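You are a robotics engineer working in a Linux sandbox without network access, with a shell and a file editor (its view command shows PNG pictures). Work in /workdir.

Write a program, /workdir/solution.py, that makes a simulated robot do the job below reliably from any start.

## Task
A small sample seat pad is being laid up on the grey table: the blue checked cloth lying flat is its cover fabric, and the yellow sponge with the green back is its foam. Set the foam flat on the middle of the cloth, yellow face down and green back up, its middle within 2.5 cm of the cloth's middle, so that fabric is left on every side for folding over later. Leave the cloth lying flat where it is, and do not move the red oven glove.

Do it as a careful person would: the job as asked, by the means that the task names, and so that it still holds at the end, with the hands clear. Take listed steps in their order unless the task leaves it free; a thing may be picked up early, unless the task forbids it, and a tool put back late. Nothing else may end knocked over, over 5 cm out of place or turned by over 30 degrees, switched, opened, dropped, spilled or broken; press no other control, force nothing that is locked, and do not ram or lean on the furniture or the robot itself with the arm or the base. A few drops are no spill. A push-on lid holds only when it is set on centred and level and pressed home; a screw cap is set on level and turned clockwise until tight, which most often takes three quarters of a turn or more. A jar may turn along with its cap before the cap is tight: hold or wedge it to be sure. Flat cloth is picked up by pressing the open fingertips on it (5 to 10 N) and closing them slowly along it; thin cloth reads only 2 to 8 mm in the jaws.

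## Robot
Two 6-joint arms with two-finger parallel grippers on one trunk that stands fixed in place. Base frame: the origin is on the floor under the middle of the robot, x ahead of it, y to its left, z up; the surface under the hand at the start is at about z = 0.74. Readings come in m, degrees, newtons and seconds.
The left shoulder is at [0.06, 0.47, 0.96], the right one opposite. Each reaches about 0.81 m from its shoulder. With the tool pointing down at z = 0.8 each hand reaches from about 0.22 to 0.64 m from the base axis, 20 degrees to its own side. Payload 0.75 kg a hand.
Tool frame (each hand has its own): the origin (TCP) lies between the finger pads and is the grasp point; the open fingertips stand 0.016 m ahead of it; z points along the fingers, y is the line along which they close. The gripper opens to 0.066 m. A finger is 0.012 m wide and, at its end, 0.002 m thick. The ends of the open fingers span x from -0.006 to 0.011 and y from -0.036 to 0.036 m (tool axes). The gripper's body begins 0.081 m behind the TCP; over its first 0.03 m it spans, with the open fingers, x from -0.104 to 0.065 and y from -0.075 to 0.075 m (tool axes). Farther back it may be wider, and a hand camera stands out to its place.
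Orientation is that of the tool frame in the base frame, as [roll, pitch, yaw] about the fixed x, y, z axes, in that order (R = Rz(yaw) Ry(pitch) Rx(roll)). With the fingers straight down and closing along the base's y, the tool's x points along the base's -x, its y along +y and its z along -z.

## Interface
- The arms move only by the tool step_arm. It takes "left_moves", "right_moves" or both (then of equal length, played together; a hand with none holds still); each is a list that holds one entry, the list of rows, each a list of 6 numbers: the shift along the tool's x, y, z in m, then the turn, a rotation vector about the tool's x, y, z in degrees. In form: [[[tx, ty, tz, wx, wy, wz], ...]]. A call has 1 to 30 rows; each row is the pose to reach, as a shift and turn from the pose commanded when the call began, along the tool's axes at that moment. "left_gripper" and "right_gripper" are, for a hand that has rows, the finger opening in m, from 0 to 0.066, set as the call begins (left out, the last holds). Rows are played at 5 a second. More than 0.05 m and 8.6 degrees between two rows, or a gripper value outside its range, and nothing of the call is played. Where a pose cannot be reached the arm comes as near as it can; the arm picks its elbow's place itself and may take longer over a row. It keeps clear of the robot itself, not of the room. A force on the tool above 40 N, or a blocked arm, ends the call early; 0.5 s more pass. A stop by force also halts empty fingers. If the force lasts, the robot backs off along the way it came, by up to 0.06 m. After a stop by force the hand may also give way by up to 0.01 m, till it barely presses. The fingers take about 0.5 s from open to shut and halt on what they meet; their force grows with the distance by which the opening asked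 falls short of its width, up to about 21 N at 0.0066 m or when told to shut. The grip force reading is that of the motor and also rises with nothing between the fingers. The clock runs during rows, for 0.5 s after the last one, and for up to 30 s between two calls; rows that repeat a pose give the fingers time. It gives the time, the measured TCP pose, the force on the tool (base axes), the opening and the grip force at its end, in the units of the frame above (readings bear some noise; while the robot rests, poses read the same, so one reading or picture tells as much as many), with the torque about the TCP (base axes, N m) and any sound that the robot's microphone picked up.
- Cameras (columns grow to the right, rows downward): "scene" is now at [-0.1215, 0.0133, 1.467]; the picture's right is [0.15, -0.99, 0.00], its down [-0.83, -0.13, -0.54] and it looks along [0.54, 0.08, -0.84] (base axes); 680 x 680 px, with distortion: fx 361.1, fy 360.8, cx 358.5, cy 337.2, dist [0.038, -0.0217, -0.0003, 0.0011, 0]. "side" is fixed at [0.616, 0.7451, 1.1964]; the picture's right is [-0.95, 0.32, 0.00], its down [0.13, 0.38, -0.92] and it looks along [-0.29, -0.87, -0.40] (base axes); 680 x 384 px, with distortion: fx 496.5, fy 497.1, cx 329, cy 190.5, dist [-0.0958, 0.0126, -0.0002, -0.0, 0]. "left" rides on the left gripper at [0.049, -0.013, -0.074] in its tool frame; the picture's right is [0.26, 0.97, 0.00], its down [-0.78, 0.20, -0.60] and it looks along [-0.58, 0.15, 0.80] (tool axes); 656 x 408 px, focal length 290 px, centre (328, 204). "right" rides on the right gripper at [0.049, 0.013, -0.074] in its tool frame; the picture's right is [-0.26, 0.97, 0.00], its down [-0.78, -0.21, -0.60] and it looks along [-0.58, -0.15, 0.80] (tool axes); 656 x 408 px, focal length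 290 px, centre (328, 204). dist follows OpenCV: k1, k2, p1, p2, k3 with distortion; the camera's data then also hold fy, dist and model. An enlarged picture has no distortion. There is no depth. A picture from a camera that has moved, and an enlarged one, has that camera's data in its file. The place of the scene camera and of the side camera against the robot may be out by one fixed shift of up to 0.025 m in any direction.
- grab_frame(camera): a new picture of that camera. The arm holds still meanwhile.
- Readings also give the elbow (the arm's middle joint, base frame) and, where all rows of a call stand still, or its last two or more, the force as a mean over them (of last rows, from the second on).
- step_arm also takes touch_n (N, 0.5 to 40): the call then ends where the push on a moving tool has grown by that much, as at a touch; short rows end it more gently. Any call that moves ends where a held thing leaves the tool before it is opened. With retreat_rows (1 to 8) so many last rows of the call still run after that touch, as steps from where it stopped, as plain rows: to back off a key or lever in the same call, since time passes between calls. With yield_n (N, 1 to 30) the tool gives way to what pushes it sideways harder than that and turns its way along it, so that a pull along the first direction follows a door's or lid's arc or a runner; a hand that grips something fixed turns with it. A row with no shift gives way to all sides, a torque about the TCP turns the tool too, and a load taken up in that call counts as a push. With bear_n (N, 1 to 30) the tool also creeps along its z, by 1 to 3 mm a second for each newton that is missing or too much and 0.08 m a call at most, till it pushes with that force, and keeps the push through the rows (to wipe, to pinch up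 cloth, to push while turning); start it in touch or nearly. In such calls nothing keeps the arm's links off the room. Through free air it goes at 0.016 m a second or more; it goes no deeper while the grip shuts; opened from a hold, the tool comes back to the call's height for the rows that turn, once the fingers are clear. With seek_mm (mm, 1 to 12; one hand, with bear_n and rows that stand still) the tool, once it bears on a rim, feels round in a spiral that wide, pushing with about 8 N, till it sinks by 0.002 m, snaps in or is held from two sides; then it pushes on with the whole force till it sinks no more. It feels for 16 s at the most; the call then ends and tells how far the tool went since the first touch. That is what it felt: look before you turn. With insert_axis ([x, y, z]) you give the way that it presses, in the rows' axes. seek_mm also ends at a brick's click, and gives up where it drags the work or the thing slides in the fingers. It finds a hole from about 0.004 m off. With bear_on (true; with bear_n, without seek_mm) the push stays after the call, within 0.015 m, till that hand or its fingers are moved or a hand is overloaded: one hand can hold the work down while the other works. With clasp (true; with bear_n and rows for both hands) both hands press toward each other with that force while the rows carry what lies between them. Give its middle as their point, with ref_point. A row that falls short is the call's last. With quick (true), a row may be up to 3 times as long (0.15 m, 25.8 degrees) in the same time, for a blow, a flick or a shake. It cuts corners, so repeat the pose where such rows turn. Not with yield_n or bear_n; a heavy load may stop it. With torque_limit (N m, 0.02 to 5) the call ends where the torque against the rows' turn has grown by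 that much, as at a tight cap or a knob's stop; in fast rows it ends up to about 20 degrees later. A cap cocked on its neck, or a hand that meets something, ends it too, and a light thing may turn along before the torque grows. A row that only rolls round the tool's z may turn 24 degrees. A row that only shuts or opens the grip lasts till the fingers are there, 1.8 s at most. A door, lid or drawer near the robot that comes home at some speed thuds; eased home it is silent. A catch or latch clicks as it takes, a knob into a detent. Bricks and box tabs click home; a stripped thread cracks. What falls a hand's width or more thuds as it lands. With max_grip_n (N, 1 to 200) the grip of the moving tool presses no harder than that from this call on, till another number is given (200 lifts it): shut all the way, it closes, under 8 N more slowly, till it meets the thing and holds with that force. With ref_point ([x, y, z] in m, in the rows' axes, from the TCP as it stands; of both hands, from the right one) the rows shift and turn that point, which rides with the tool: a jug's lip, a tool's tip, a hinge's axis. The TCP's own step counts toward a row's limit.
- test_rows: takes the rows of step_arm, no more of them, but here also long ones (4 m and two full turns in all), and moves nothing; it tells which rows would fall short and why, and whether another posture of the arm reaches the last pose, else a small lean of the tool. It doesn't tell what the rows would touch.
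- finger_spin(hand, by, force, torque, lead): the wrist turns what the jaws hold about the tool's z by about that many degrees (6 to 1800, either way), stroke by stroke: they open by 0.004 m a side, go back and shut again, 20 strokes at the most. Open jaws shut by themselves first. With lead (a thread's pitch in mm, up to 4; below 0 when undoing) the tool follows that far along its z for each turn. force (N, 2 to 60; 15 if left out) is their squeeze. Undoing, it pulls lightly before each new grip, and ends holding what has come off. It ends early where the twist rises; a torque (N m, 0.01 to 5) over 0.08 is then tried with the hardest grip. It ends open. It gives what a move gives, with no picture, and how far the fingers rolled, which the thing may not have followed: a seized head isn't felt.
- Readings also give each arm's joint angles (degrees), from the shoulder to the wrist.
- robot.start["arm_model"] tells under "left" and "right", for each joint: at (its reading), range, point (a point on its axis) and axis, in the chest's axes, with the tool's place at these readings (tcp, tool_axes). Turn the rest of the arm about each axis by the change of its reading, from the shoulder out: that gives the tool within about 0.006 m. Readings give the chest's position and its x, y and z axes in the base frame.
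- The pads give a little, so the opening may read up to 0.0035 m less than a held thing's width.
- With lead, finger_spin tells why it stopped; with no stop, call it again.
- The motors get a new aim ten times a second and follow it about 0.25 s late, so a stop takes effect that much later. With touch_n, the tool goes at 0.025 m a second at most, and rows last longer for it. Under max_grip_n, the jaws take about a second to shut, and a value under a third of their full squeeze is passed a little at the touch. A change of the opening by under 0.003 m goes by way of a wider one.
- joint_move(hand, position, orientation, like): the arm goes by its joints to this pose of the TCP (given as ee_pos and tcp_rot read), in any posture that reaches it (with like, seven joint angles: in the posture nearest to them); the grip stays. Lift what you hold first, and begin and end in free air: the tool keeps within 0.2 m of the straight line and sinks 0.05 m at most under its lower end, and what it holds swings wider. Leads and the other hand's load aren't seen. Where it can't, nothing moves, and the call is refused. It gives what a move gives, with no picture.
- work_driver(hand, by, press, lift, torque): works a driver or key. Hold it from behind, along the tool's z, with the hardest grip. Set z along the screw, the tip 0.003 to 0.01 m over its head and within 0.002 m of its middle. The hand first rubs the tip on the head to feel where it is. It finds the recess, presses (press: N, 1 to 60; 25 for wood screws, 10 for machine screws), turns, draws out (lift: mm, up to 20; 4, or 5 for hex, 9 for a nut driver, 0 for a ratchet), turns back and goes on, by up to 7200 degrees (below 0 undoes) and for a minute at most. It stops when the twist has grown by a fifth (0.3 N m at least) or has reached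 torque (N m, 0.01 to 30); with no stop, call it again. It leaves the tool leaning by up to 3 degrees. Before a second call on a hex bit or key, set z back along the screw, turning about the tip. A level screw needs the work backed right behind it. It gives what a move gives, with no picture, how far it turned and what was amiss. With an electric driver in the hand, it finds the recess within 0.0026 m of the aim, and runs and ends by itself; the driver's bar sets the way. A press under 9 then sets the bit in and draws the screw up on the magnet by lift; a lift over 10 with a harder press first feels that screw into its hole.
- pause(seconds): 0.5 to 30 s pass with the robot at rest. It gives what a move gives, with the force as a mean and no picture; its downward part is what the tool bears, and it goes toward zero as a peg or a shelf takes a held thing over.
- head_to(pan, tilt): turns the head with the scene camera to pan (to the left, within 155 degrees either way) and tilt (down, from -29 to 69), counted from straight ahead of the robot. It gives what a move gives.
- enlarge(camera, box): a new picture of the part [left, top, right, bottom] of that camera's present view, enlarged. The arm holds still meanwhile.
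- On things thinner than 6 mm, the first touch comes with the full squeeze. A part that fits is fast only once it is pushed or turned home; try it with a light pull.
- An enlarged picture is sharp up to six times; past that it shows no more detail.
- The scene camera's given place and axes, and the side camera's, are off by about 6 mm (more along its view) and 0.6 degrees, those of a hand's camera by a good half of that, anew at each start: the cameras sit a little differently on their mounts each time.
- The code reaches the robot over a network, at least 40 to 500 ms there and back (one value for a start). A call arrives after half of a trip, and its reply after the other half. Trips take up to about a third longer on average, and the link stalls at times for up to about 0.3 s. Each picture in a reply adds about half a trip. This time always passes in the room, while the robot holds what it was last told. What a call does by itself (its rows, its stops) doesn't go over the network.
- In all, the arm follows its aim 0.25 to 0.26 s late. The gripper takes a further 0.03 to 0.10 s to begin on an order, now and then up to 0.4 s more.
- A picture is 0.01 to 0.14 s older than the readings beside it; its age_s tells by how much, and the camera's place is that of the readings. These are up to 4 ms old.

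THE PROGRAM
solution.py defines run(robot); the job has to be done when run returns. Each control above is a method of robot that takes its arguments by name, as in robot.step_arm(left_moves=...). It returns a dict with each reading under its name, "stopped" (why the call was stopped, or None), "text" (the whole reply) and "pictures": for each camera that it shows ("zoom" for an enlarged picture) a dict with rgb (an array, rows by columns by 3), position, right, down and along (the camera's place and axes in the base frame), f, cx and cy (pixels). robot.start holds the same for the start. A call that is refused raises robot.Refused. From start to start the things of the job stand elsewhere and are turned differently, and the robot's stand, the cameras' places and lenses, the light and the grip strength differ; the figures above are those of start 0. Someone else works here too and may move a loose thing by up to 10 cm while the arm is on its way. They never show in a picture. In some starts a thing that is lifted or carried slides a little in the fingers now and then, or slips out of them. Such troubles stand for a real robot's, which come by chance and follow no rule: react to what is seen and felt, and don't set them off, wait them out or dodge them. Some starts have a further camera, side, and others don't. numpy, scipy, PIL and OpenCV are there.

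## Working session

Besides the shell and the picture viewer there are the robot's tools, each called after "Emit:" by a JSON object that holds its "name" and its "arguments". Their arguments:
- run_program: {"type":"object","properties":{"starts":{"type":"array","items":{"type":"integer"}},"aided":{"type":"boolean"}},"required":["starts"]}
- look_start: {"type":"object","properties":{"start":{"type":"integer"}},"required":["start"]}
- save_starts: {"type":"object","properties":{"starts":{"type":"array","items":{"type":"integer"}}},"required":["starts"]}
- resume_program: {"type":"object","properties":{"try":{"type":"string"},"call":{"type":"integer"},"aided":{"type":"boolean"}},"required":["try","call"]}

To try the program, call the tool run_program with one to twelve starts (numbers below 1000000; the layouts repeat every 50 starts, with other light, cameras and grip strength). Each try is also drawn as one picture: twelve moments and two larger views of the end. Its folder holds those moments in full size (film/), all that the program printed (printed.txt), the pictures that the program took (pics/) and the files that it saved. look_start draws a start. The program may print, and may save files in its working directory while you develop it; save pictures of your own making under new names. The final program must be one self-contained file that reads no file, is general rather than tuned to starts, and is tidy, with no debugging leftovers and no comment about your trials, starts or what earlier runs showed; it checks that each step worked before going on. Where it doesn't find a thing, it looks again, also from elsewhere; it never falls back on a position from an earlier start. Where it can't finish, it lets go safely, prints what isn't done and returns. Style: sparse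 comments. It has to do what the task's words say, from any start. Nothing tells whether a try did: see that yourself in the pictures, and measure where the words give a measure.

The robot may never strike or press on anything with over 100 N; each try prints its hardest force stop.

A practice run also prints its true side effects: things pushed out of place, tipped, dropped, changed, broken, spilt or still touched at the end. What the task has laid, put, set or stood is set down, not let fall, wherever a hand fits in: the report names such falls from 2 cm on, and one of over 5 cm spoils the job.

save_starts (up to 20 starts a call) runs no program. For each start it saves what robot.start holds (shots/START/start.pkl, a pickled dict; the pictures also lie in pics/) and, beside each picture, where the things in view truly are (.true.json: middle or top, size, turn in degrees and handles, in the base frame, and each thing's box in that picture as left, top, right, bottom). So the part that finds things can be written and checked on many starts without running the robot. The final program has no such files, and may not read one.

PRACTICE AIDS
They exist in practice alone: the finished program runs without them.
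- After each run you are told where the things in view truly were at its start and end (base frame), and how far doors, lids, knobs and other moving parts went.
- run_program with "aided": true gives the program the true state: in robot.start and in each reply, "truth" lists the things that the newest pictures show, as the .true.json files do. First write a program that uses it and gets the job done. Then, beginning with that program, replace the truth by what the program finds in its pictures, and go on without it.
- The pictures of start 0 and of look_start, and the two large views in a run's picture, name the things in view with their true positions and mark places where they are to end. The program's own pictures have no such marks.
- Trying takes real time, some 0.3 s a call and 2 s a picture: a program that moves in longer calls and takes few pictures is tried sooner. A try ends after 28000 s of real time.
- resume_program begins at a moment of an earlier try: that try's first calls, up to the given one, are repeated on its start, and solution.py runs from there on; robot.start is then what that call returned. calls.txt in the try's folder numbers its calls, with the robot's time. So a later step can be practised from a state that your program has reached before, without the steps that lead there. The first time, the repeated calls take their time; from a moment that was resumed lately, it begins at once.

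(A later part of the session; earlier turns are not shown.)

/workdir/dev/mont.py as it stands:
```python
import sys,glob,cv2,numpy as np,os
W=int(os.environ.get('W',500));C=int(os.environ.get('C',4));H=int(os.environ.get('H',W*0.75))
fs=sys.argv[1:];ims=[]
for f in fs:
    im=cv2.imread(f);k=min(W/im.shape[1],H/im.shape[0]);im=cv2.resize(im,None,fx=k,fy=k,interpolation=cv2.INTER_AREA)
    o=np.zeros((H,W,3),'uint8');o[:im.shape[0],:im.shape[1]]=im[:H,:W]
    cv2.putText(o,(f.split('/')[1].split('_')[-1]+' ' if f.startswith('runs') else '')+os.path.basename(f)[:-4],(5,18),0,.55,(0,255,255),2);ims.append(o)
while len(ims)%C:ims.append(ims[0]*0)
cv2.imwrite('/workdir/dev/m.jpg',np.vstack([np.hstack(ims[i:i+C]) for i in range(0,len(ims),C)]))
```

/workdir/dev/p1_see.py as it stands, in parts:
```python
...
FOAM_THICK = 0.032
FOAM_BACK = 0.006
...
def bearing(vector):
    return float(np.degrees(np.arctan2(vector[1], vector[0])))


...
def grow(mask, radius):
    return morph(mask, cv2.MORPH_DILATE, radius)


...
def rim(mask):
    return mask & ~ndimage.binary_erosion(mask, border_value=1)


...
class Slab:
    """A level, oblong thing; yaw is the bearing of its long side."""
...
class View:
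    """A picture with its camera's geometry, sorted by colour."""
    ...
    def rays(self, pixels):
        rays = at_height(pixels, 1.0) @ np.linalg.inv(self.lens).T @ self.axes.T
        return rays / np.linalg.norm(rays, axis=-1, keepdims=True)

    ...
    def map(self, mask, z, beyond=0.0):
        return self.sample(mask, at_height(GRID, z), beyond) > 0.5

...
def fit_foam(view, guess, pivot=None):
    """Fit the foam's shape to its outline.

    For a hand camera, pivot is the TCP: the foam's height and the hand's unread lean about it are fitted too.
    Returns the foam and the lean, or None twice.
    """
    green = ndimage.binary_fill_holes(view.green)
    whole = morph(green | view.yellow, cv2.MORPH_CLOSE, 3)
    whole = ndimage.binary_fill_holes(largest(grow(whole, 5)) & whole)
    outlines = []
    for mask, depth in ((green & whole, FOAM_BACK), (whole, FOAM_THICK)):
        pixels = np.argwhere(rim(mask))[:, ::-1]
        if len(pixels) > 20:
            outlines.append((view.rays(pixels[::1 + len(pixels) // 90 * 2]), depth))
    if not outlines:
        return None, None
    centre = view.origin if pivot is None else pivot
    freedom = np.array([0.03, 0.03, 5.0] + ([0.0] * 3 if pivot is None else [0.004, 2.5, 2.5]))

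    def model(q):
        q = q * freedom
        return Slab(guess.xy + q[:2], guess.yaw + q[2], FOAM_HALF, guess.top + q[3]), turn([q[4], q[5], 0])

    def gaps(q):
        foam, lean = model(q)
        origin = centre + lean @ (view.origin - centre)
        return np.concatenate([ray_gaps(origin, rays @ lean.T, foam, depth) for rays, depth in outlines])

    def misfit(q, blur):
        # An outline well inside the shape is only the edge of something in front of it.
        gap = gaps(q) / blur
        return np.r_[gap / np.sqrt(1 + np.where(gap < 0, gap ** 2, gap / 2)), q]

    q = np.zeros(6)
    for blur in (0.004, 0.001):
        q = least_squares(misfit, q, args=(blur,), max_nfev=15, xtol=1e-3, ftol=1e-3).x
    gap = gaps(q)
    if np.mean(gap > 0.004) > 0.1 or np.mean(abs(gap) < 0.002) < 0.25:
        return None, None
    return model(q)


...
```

```bash
cd /workdir; W=384 H=250 C=5 python3 dev/mont.py $(ls runs/015_start{10,28}/pics/*.png | grep -v '000_\|scene')
```

```text
(no output)
```

View /workdir/dev/m.jpg

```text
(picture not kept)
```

```bash
cd /workdir; ls runs/015_start{16,49,75}/pics/*.png | sed 's/.*pics.//' | tr '\n' ' '; W=480 H=300 C=4 python3 dev/mont.py $(ls runs/015_start16/pics/*.png | grep -v '000_\|scene' | sed -n '2p;3p;5p;6p;12p;13p') $(ls runs/015_start49/pics/*.png | grep -v '000_\|scene' | sed -n '2p;3p;5p;6p;12p;13p') $(ls runs/015_start75/pics/*.png | grep -v '000_\|scene'| sed -n '1p;4p;6p;7p;8p;9p;10p;11p')
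```

```text
000_left.png 000_right.png 000_scene.png 000_side.png 003_zoom.png 004_zoom.png 005_scene.png 006_zoom.png 009_left.png 012_left.png 014_left.png 018_zoom.png 019_left.png 020_zoom.png 021_zoom.png 023_left.png 024_zoom.png 025_zoom.png 027_left.png 028_zoom.png 029_zoom.png 032_zoom.png 036_zoom.png 038_zoom.png 000_left.png 000_right.png 000_scene.png 000_side.png 003_zoom.png 004_zoom.png 005_scene.png 006_zoom.png 009_left.png 012_left.png 014_left.png 018_zoom.png 019_left.png 020_zoom.png 021_zoom.png 023_left.png 024_zoom.png 025_zoom.png 027_left.png 028_zoom.png 029_zoom.png 032_zoom.png 037_zoom.png 038_zoom.png 000_left.png 000_right.png 000_scene.png 000_side.png 003_zoom.png 004_zoom.png 010_zoom.png 012_left.png 014_zoom.png 016_zoom.png 017_zoom.png 019_zoom.png 021_zoom.png 026_zoom.png 029_zoom.png 030_zoom.png 
```

View /workdir/dev/m.jpg

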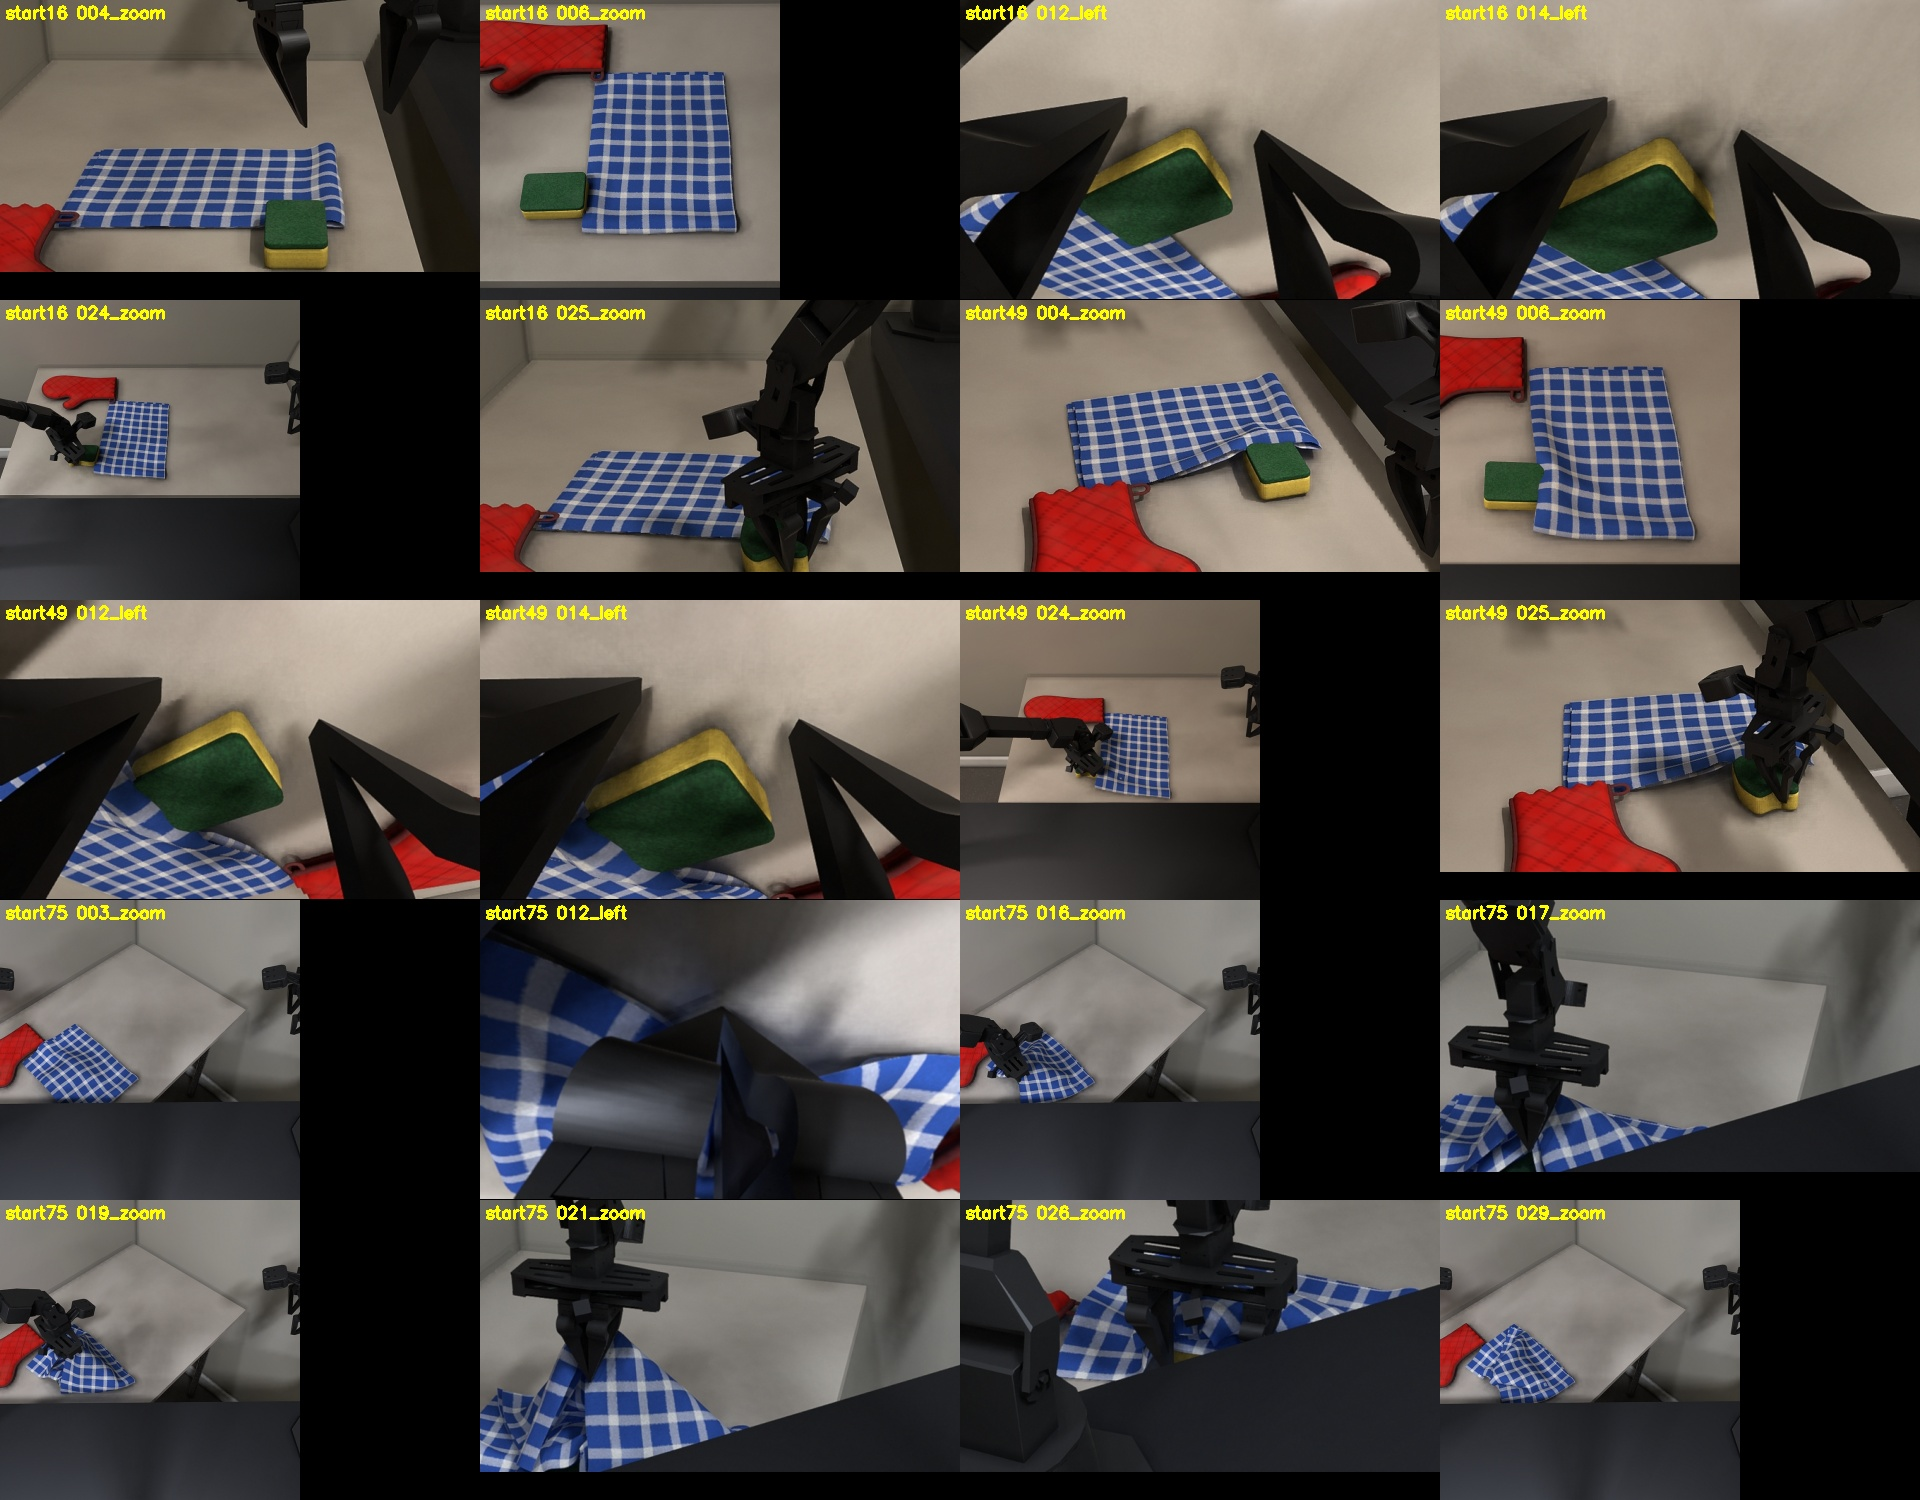

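```bash
cd /workdir; cat dev/ovl.py; cat dev/t1.py; ls runs/015_start28/*.pkl runs/015_start8/*.pkl | tr '\n' ' '; python3 dev/ovl.py runs/015_start28/c013_left.pkl runs/015_start28/c011_left.pkl; W=900 H=560 C=2 python3 dev/mont.py dev/o0.png dev/o1.png
```

```text
import pickle,sys
exec(open('dev/p1_see.py').read())
outs=[]
for i,f in enumerate(sys.argv[1:]):
    d=pickle.load(open(f,'rb'));v=View(list(d['pictures'].values())[0]);c,fo=find_cloth(v),find_foam(v)
    im=v.rgb[:,:,::-1].copy()
    im[rim(v.green)]=(255,0,255);im[rim(v.yellow)]=(0,0,255)
    for s,zs in ((c,(0,)),(fo,(0,FOAM_THICK))):
        for z in zs if s else ():
            cv2.polylines(im,[v.pixels(at_height(s.world(np.array([[1,1],[1,-1],[-1,-1],[-1,1]])*s.half),s.top-z)).round().astype(np.int32)],True,(0,255,0),1)
    cv2.imwrite(f'dev/o{i}.png',im)
import sys,pickle,glob,json,time
sys.path.insert(0,'dev')
from p1_see import *
np.set_printoptions(precision=1,suppress=True,linewidth=200)
ss=sorted(int(p.split('/')[1]) for p in glob.glob('shots/*/start.pkl'))
E=[]
for s in ss:
    d=pickle.load(open(f'shots/{s}/start.pkl','rb'))
    t={x['name']:x for x in json.load(open(f'shots/{s}/pics/000_scene.true.json'))['things']}
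    t0=time.time();v=View(d['pictures']['scene']);c=find_cloth(v);t1=time.time();f=find_foam(v);t2=time.time()
    ec=(c.xy-t['tea towel']['centre'][:2])*1000
    sh=[camera_shift(View(d['pictures'][h]),np.array(d[h+'_ee_pos']),Rotation.from_euler('xyz',d[h+'_tcp_rot'],degrees=True).as_matrix()) for h in('left','right')]
    o=f'{s} cloth {ec} {c.yaw:.1f}'
    if f is not None:
        ef=(f.xy-t['sponge']['centre'][:2])*1000 if 'sponge' in t else f.xy*1000
        o+=f' foam {ef} {f.yaw:.1f} bare {bare_share(v,f):.2f} rel {ec-ef}';E.append(ec-ef)
    print(o,[None if a is None else list(map(float,(a*1000).round(1))) for a in sh],f'{t1-t0:.2f} {t2-t1:.2f} {time.time()-t2:.2f}')
print(np.median(E,0),np.std(E,0))
runs/015_start28/c003_scene.pkl runs/015_start28/c004_side.pkl runs/015_start28/c005_scene.pkl runs/015_start28/c006_scene.pkl runs/015_start28/c009_left.pkl runs/015_start28/c011_left.pkl runs/015_start28/c013_left.pkl runs/015_start28/c016_scene.pkl runs/015_start28/c017_side.pkl runs/015_start8/c003_scene.pkl runs/015_start8/c004_side.pkl runs/015_start8/c008_side.pkl runs/015_start8/c010_left.pkl runs/015_start8/c012_left.pkl runs/015_start8/c015_side.pkl runs/015_start8/c016_left.pkl runs/015_start8/c018_left.pkl runs/015_start8/c019_scene.pkl runs/015_start8/c020_side.pkl runs/015_start8/c022_left.pkl runs/015_start8/c023_scene.pkl runs/015_start8/c024_side.pkl runs/015_start8/c026_left.pkl runs/015_start8/c027_scene.pkl runs/015_start8/c028_side.pkl runs/015_start8/c030_left.pkl runs/015_start8/c031_scene.pkl runs/015_start8/c032_side.pkl runs/015_start8/c035_left.pkl runs/015_start8/c036_scene.pkl runs/015_start8/c037_side.pkl runs/015_start8/c039_left.pkl runs/015_start8/c040_scene.pkl runs/015_start8/c041_side.pkl runs/015_start8/c043_side.pkl runs/015_start8/c047_scene.pkl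 runs/015_start8/c048_side.pkl 
```

View /workdir/dev/m.jpg

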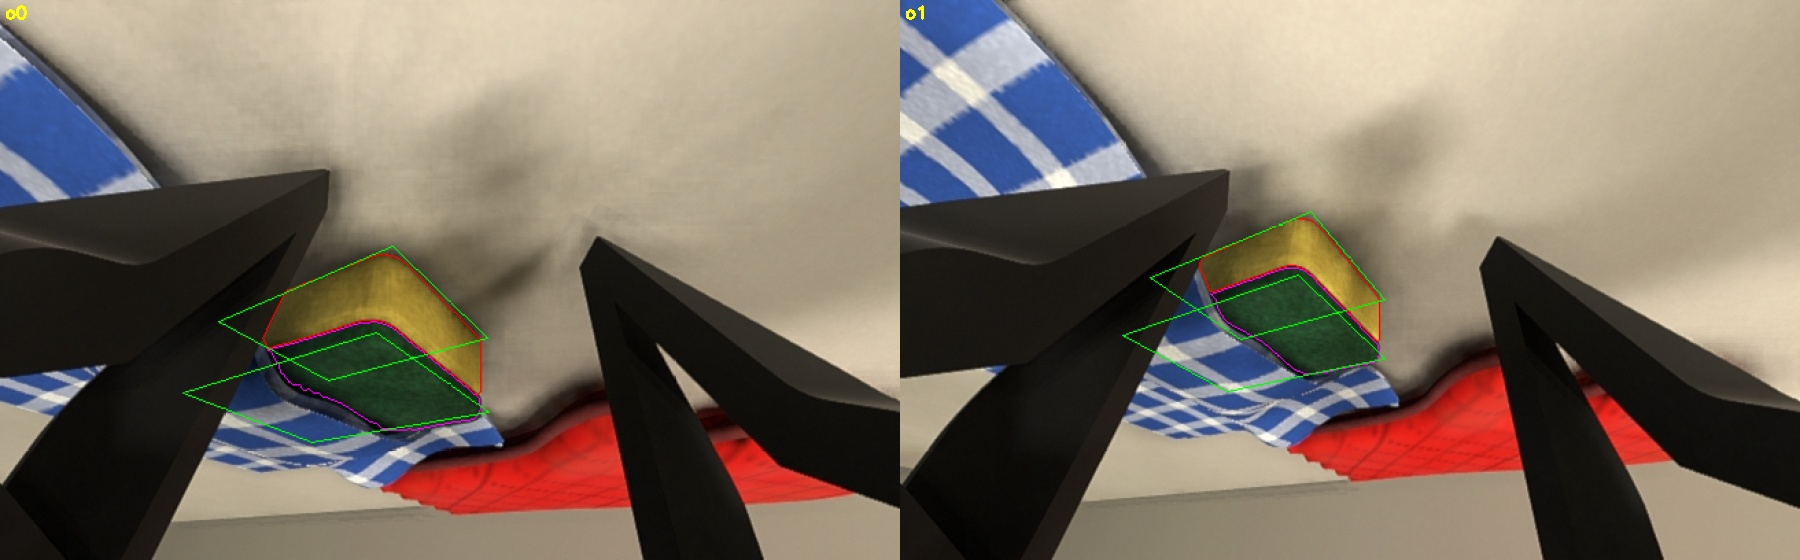

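```bash
cd /workdir; cp dev/p1_see.py dev/p1_old.py; python3 - <<'E'
s=open('dev/p1_see.py').read()
old=s[s.index("    outlines = []\n"):s.index("    centre = view.origin if pivot")]
new='''    outlines, on_seam = [], []
    for mask, depth in ((green & whole, FOAM_BACK), (whole, FOAM_THICK)):
        pixels = np.argwhere(rim(mask))
        if len(pixels) > 20:
            pixels = pixels[::1 + len(pixels) // 90 * 2]
            outlines.append((view.rays(pixels[:, ::-1]), depth))
            on_seam.extend(grow(view.yellow, 4)[tuple(pixels.T)] & (depth == FOAM_BACK))
    if not outlines:
        return None, None
'''
s=s.replace(old,new)
s=s.replace('''        # An outline well inside the shape is only the edge of something in front of it.
        gap = gaps(q) / blur
        return np.r_[gap / np.sqrt(1 + np.where(gap < 0, gap ** 2, gap / 2)), q]''','''        # Off the green-yellow seam, an outline inside the shape may be the edge of something in front of it.
        gap = gaps(q) / blur
        return np.r_[gap / np.sqrt(1 + np.where((gap > 0) | on_seam, abs(gap) / 2, gap ** 2)), q]''')
s=s.replace("for blur in (0.004, 0.001):","for blur in (0.012, 0.004, 0.001):")
open('dev/p1_see.py','w').write(s)
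E
cat > dev/t4.py <<'E'
import sys,pickle,glob,time,importlib
sys.path.insert(0,'dev')
import numpy as np
from multiprocessing import Pool
np.set_printoptions(precision=1,suppress=True,linewidth=200)
def one(f):
    d=pickle.load(open(f,'rb'));h=f.split('_')[-1][:-4]
    if d[h+'_gripper_width']<.06: return
    t={x['name']:x for x in d.get('truth') or []}
    if 'sponge' not in t: return
    c=np.array(t['sponge']['corners']); e=max((c[1]-c[0],c[2]-c[1]),key=lambda v:np.hypot(*v[:2]))
    out=[]
    for m in ('p1_old','p1_see'):
        M=importlib.import_module(m); v=M.View(d['pictures'][h]); R=[];t0=time.process_time()
        for off in ([0,0],[.025,0],[-.025,0],[0,.025],[0,-.025],[.02,.02],[-.02,.02]):
            g=M.Slab(np.add(t['sponge']['centre'][:2],off),M.bearing(e),M.FOAM_HALF,.772)
            r=M.fit_foam(v,g,np.array(d[h+'_ee_pos']))[0]; R.append(r.xy if r else [np.nan]*2)
        R=np.array(R)*1000; out.append((np.linalg.norm(R-R[0],axis=1)[1:],R[0]-np.array(t['sponge']['centre'][:2])*1000,round((time.process_time()-t0)/7,2)))
    return f,out
if __name__=='__main__':
    fs=sorted(glob.glob('runs/01[345]*/c*_left.pkl')+glob.glob('runs/01[345]*/c*_right.pkl'))
    for r in Pool(4).map(one,fs):
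        if r: print(r[0][5:-4],r[1][0][0],'|',*r[1][1])
E
nproc; OMP_NUM_THREADS=1 OPENBLAS_NUM_THREADS=1 python3 dev/t4.py
```

```text
2
013_start14/c006_left [0.1 0.2 0.2 0.1 0.  0.2] | [0. 0. 0. 0. 0. 0.] [10.8  1.5] 0.16
013_start14/c008_left [0. 0. 0. 0. 0. 0.] | [0. 0. 0. 0. 0. 0.] [6.7 3. ] 0.15
013_start14/c010_left [0. 0. 0. 0. 0. 0.] | [0. 0. 0. 0. 0. 0.] [4.5 4. ] 0.16
013_start14/c027_left [0.9 1.  1.  2.3 1.2 0.2] | [ 8.8  3.5  2.7 14.2  4.6  4.4] [2.8 0.4] 0.19
013_start14/c029_left [3.5 0.1 3.5 3.6 0.5 0.2] | [7.7 7.7 7.7 7.7 1.5 7.7] [2.1 4.8] 0.18
013_start14/c031_left [0. 0. 0. 0. 0. 0.] | [4.3 4.3 4.3 4.3 4.3 3. ] [2.9 2.6] 0.18
013_start14/c048_left [5.1 1.6 3.8 5.1 0.4 2.2] | [ 1.7  4.6  0.9 15.2 15.2 15.2] [2.2 0. ] 0.19
013_start14/c050_left [0.8 2.2 2.1 0.8 0.7 1.9] | [6.2 0.4 6.2 6.1 6.2 6.1] [ 3.5 -0.1] 0.18
013_start14/c052_left [0.  0.  0.  0.  0.  0.6] | [1.8 0.2 1.8 1.8 1.8 0.2] [ 4.4 -0.4] 0.17
013_start14/c068_left [1.9 3.2 1.  1.4 1.3 2.7] | [12.1 11.5  0.  16.8 11.3 21.1] [ 15.1 -10.2] 0.17
013_start14/c070_left [7.5 0.2 0.1 7.5 7.5 0.1] | [ 0.   7.   0.   0.1  0.  10.7] [ 8.1 -5.8] 0.17
013_start14/c072_left [0.  0.1 0.  0.  0.  0. ] | [0.  0.  1.7 0.  0.  2.9] [ 4.6 -1.7] 0.19
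013_start14/c089_left [0.1 0.  0.1 0.  0.2 0.1] | [ 0.   0.   0.   0.1  0.1 15.9] [ 11.6 -10. ] 0.17
013_start14/c091_left [0. 0. 0. 0. 0. 0.] | [0.  0.  0.1 0.  0.  0. ] [ 6.4 -5.8] 0.15
013_start14/c093_left [0. 0. 0. 0. 0. 0.] | [0.  0.  0.  0.1 0.  0. ] [ 4.1 -2.6] 0.19
013_start14/c112_left [12.2  3.5  1.2  3.6  2.4  1.2] | [ 1.3 15.1  1.5 15.1  1.8 15.1] [ 4.1 -1.6] 0.2
013_start14/c114_left [0. 0. 0. 0. 0. 0.] | [0. 0. 0. 0. 0. 0.] [ 4.7 -8.7] 0.2
013_start14/c116_left [0. 0. 0. 0. 0. 0.] | [0.  0.  0.  0.  0.  1.8] [ 3.3 -4.6] 0.16
013_start14/c132_left [0.6 0.6 0.4 1.2 0.8 0.8] | [3.4 2.5 3.  4.9 8.4 4.4] [ 8.  -2.5] 0.17
013_start14/c134_left [0.1 0.4 0.2 0.5 0.2 0.1] | [0.  0.  0.2 2.8 5.  0.1] [ 2.8 -9.2] 0.21
013_start14/c136_left [0.1 0.2 0.  0.1 0.1 0.1] | [1.3 0.2 0.3 0.1 1.1 0.3] [ 2.5 -3.5] 0.18
013_start14/c155_left [2.6 nan 3.3 2.8 4.8 1.2] | [2.4 nan 2.7 3.2 4.8 0.5] [  1.7 -26.6] 0.16
013_start15/c006_left [0.  0.  0.  0.1 0.1 0. ] | [0.  0.  0.1 0.  0.1 0.1] [ 1.1 -2.3] 0.15
013_start15/c008_left [0. 0. 0. 0. 0. 0.] | [0. 0. 0. 0. 0. 0.] [-0.9 -4.3] 0.14
013_start17/c006_left [0. 0. 0. 0. 0. 0.] | [0. 0. 0. 0. 0. 0.] [12.4 -4.8] 0.1
013_start17/c008_left [0. 0. 0. 0. 0. 0.] | [0. 0. 0. 0. 0. 0.] [10.1 -4.4] 0.11
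013_start22/c006_right [0.  0.  0.  0.  0.  0.1] | [0. 0. 0. 0. 0. 0.] [ 5.1 -4.3] 0.13
013_start22/c008_right [0. 0. 0. 0. 0. 0.] | [0. 0. 0. 0. 0. 0.] [ 5.4 -6.3] 0.14
013_start29/c006_left [0.1 0.1 0.1 0.1 0.1 0.1] | [0.1 0.1 0.1 0.1 0.1 0.1] [-0.6 -0.9] 0.12
013_start29/c008_left [0. 0. 0. 0. 0. 0.] | [0. 0. 0. 0. 0. 0.] [-2.5 -1.9] 0.13
013_start29/c031_right [0.1 0.  0.  0.  0.1 0. ] | [0.1 0.  0.  0.1 0.1 0.1] [6.1 0.5] 0.12
013_start29/c033_right [0.1 0.  0.  0.  0.  0. ] | [0. 0. 0. 0. 0. 0.] [ 5.  -0.2] 0.13
013_start42/c006_right [0.1 0.  0.  0.1 0.  0. ] | [0.1 0.  0.1 0.1 0.  0. ] [-13.4   6. ] 0.14
013_start42/c008_right [0. 0. 0. 0. 0. 0.] | [0. 0. 0. 0. 0. 0.] [-11.1   4.7] 0.15
013_start46/c006_left [ 0.   0.2 32.7  0.1 23.9  0.1] | [ 0.1  0.1 19.8  0.2 26.1  0.1] [3.9 0.9] 0.13
013_start46/c008_left [0.1 0.  nan 0.2 nan 0.1] | [0.1 0.4 0.1 0.3 0.2 0. ] [ 2.7 -0.5] 0.15
013_start46/c010_left [0.2 0.  0.3 0.  0.3 0.1] | [0.  0.2 0.1 0.1 0.2 0. ] [ 0.4 -1.1] 0.14
013_start46/c026_left [0.1 0.1 nan 0.1 nan nan] | [0.1 0.  nan 0.1 0.3 0.1] [ 4.2 -0.3] 0.17
013_start46/c028_left [0.1 0.3 nan 0.2 nan 0.1] | [0.1 0.  0.3 0.1 0.4 0.1] [ 1.3 -2.9] 0.17
013_start46/c030_left [ 0.2  0.1 76.4  0.1  0.4  0.2] | [ 0.2  0.  75.1  0.2  0.5 76.3] [-1.4 -2.9] 0.18
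013_start46/c044_left [0.1 0.2 0.1 0.1 0.  0.1] | [0.1 0.2 0.2 0.2 0.1 0.1] [2.3 6. ] 0.18
013_start46/c046_left [0.  0.1 0.1 0.  0.  0.1] | [0.1 0.1 0.  0.  0.  0.1] [4.4 6.2] 0.15
013_start46/c048_left [0. 0. 0. 0. 0. 0.] | [0.  0.2 0.  0.  0.  0.1] [6.1 5.7] 0.15
013_start46/c063_left [0.3 0.5 0.5 0.2 0.2 0.2] | [0.3 0.3 0.2 0.3 0.3 0.2] [2.2 6.9] 0.17
013_start46/c065_left [2.1 1.4 1.2 1.  2.1 1.2] | [1.9 0.8 1.  1.6 1.7 1. ] [2.3 9.1] 0.17
013_start46/c067_left [0.3 0.9 0.2 0.1 0.1 1.9] | [0.5 2.1 0.  0.2 0.3 1.8] [5.  8.6] 0.18
013_start46/c081_left [0.2 0.1 nan 0.3 nan 0.2] | [0.3 0.1 nan 0.4 0.4 0.1] [4.8 2.7] 0.13
013_start46/c083_left [0.3 0.4 nan 0.2 0.3 0.2] | [0.3 0.4 0.4 0.2 0.4 0.2] [ 2.2 -1.6] 0.17
013_start46/c085_left [0.2 0.7 0.  0.7 0.4 0.5] | [0.2 0.5 0.2 0.1 0.1 0.1] [-1.2 -4.8] 0.18
013_start46/c099_right [0.1 0.2 nan 0.  0.2 nan] | [0.2 0.2 nan 0.1 0.2 nan] [-0.6  1.5] 0.17
013_start46/c101_right [0.1 0.2 nan 0.1 0.1 0.2] | [0.1 0.1 0.  0.3 0.1 0.1] [1.4 1.5] 0.16
013_start46/c103_right [ 0.1  0.4 67.6  0.   0.3  0.3] | [0.2 0.1 0.3 0.3 0.1 0.2] [ 5.8 -0.6] 0.2
013_start46/c120_right [0.5 1.  0.6 0.4 0.6 0.8] | [0.7 1.5 0.6 0.8 0.5 1.1] [ 0.7 -3.9] 0.09
013_start46/c122_right [0.3 0.7 0.1 0.4 0.2 nan] | [0.  0.6 0.1 1.2 0.1 nan] [-0.2  0.5] 0.17
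013_start46/c124_right [0.3 0.2 0.1 0.1 0.2 0.3] | [0.2 0.6 0.  0.2 0.3 0.2] [1.8 2.4] 0.16
013_start46/c139_right [0.8 nan 0.4 1.2 0.3 nan] | [0.6 0.8 0.7 0.3 0.6 nan] [ 8.1 -2.7] 0.1
013_start7/c006_left [ 0.1  0.   0.1  0.1  0.1 37.4] | [0.1 0.1 0.1 0.1 0.  0.1] [5.7 6.4] 0.15
013_start7/c008_left [ 0.1  0.  15.2  0.   0.  13.3] | [0.  0.  0.1 0.  0.  0. ] [7.5 6.5] 0.14
013_start7/c010_left [ 0.   0.  16.   0.   0.  15.6] | [ 0.1  0.  19.7  0.   0.   0.1] [8.2 6.1] 0.14
013_start7/c029_right [0.1 0.  0.1 0.  0.  0.1] | [0. 0. 0. 0. 0. 0.] [-0.9 -5.3] 0.13
013_start7/c031_right [0. 0. 0. 0. 0. 0.] | [0. 0. 0. 0. 0. 0.] [-2.4 -4.7] 0.13
013_start8/c006_left [ 2.1  0.1 21.3  0.8 21.4 21.2] | [1.7 5.7 1.7 1.8 1.8 1.8] [ -1.  -12.5] 0.21
013_start8/c008_left [ 0.6  0.6  0.2 22.1  0.5  0.2] | [0. 0. 0. 0. 0. 0.] [ -2.3 -10.2] 0.21
013_start8/c010_left [ 2.2  0.8  0.9 21.2  0.6  1.2] | [ 0.1  0.  27.2  0.  22.2 22. ] [-2.5 -8.2] 0.18
013_start8/c024_left [1.  0.  3.  0.1 2.7 4.5] | [0.1 0.1 0.1 0.  0.1 0.1] [ -1.5 -11.9] 0.18
013_start8/c026_left [ 0.5  0.8  0.8 15.1  0.4  0.2] | [16.8 16.1 18.9  0.  17.9 16.5] [-3.2 -9. ] 0.16
013_start8/c028_left [ 0.   0.   0.6 12.   0.   0.2] | [0. 0. 0. 0. 0. 0.] [-3.  -8.3] 0.18
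013_start8/c045_left [0.1 0.  0.5 0.1 0.3 1.4] | [0.1 0.  0.1 0.1 0.  0.1] [ -1.4 -10.1] 0.19
013_start8/c047_left [16.9  0.  16.6  0.  16.7 17.2] | [0. 0. 0. 0. 0. 0.] [-3.1 -8.5] 0.15
013_start8/c049_left [ 0.  11.4  0.  11.4  0.   0.4] | [0.1 0.  0.  0.  0.1 0. ] [-3.1 -8. ] 0.16
013_start8/c065_left [0.  0.1 0.  0.  0.  0.1] | [0.1 0.5 0.2 0.  0.5 0.5] [-1.5 -7.5] 0.17
013_start8/c067_left [19.1  0.  19.9  0.  19.3 18.9] | [0.  0.  0.  0.1 0.  0. ] [-3.  -6.7] 0.16
013_start8/c069_left [ 0.1 12.4  0.2 12.4  0.   0. ] | [ 0.   0.  13.   0.   0.  13.3] [-3.2 -7.1] 0.17
013_start8/c085_left [0.3 0.1 0.2 0.  0.4 0.3] | [0.  0.  0.2 0.  0.1 0. ] [-2.8 -9.8] 0.17
013_start8/c087_left [15.7  0.  16.6  0.1 16.6 15.8] | [16.9  0.  15.6  0.1 16.6 16.9] [-2.7 -7.5] 0.18
013_start8/c089_left [ 0.1 11.7  0.2 11.7  0.1  0.2] | [0. 0. 0. 0. 0. 0.] [-2.1 -7.1] 0.19
013_start8/c106_left [0.2 0.2 0.2 0.3 0.1 0.2] | [11.3  0.   0.2  0.   0.2  0. ] [-5.1 -8.5] 0.18
013_start8/c108_left [18.6  0.  19.   0.  18.9 19.3] | [0.1 0.  0.  0.  0.  0. ] [-4.1 -6.8] 0.19
013_start8/c110_left [13.7  0.  14.3  0.  13.7 13.7] | [0. 0. 0. 0. 0. 0.] [-2.6 -7.2] 0.18
013_start8/c126_left [0.5 1.9 0.4 1.7 0.3 1.2] | [4.1 8.4 0.  6.6 7.6 2.5] [-3.2 -4.3] 0.17
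013_start8/c128_left [11.9  2.3 11.4  0.7 12.1 12.7] | [10.8  9.8 11.9  1.4 11.6 14.5] [-1.6  0.2] 0.18
013_start8/c130_left [13.4  0.  10.7  0.  13.3 12.9] | [1.4 1.4 1.7 1.5 3.8 1.4] [-2.  -3.6] 0.2
013_start8/c146_left [0.3 0.4 0.5 1.3 0.9 1. ] | [ 1.1  0.5  1.3  5.5  0.8 12.4] [-0.5 -0.4] 0.19
013_start8/c148_left [18.4  0.  19.1  0.2 18.5  0.2] | [0.1 3.2 5.3 0.1 0.  0. ] [-4.1 -5.4] 0.18
013_start8/c150_left [14.1  0.1 14.5  0.  14.5  0. ] | [5.  3.8 4.  2.4 0.  0. ] [-2.4 -5.3] 0.18
013_start9/c006_right [0. 0. 0. 0. 0. 0.] | [0. 0. 0. 0. 0. 0.] [1.  1.5] 0.12
013_start9/c008_right [0. 0. 0. 0. 0. 0.] | [0. 0. 0. 0. 0. 0.] [0.6 3.2] 0.14
014_start14/c010_left [0.  0.  0.  0.1 0.  0. ] | [0.  0.  0.1 0.1 0.  0. ] [9.9 2.9] 0.16
014_start14/c012_left [0. 0. 0. 0. 0. 0.] | [0. 0. 0. 0. 0. 0.] [7.5 3.9] 0.15
014_start8/c010_left [ 1.4  0.4  0.8 20.2  1.   1.6] | [0.1 0.1 0.2 0.1 0.2 0.2] [ -3.3 -15. ] 0.18
014_start8/c012_left [ 0.3  0.8  1.3 16.6  1.4  0.3] | [ 0.2 15.9 22.9  0.  24.3 17.7] [ -6.5 -12.4] 0.2
015_start10/c009_left [0.1 0.1 0.1 0.1 0.1 0.1] | [0.  0.1 0.  0.1 0.1 0.1] [0.9 1.7] 0.13
015_start10/c011_left [0.  0.1 0.1 0.  0.1 0. ] | [0.  0.1 0.  0.  0.  0.1] [1.5 3.2] 0.13
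015_start10/c013_left [0.  0.1 0.  0.  0.  0. ] | [0.1 0.  0.  0.1 0.  0.1] [4. 4.] 0.13
015_start14/c010_left [0.  0.1 0.  0.1 0.1 0.1] | [0.  0.  0.  0.1 0.  0.1] [12.3  2.9] 0.17
015_start14/c012_left [0. 0. 0. 0. 0. 0.] | [0.  0.  0.  0.1 0.  0. ] [9.1 3.7] 0.17
015_start16/c009_left [0.1 0.1 0.1 0.1 0.1 0. ] | [0.1 0.  0.1 0.  0.1 0. ] [  2.1 -10.1] 0.12
015_start16/c011_left [0. 0. 0. 0. 0. 0.] | [0. 0. 0. 0. 0. 0.] [ 0.2 -9.7] 0.11
015_start16/c013_left [0. 0. 0. 0. 0. 0.] | [0. 0. 0. 0. 0. 0.] [ -0.4 -10.2] 0.15
015_start28/c009_left [ 0.1  0.1 28.   0.1 38.8 69.3] | [ 0.   0.1 56.5  0.  56.8 58.4] [-4.7 -3.6] 0.14
015_start28/c011_left [ 0.1  0.  31.7  0.1 31.3 31.1] | [ 0.   0.  32.   0.  33.6 34.3] [-1.3 -3.8] 0.17
015_start28/c013_left [ 0.1  0.1 37.8  0.  47.7 37.9] | [ 0.   0.1 47.9  0.  48.8 46.7] [ 1.  -2.8] 0.16
015_start49/c009_left [ 0.   0.  15.   0.1 15.  13.3] | [0.  0.  0.  0.1 0.  0. ] [-2.1  5.3] 0.16
015_start49/c011_left [ 0.1  0.  15.5  0.1 15.5 15.7] | [0. 0. 0. 0. 0. 0.] [-2.   8.3] 0.15
015_start49/c013_left [0.1 0.  0.  0.  0.  0. ] | [0. 0. 0. 0. 0. 0.] [-0.8  9.3] 0.17
015_start6/c009_left [ 0.4  0.4 53.1  0.1 52.8 52.8] | [ 0.   0.1 47.4  0.  46.7 46.6] [ 4.2 -7.5] 0.15
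015_start6/c011_left [ 0.1  0.1 25.   0.1 24.5 49.8] | [ 0.   0.1 47.2  0.  51.7 50. ] [ 2.3 -6.6] 0.16
015_start6/c013_left [ 0.1  0.1 29.4  0.1 30.1 30.8] | [ 0.1  0.1 38.2  0.  16.4 30.3] [ 2.5 -6.1] 0.17
015_start8/c010_left [ 0.2 20.4 20.3  0.2 20.3 18.8] | [0.1 0.1 0.  0.1 0.  0.1] [ -3.  -12.3] 0.16
015_start8/c012_left [ 1.2  0.8  0.4 13.8  1.   0.9] | [0.  0.1 3.3 0.  0.1 0.1] [ -6.  -10.5] 0.18
```

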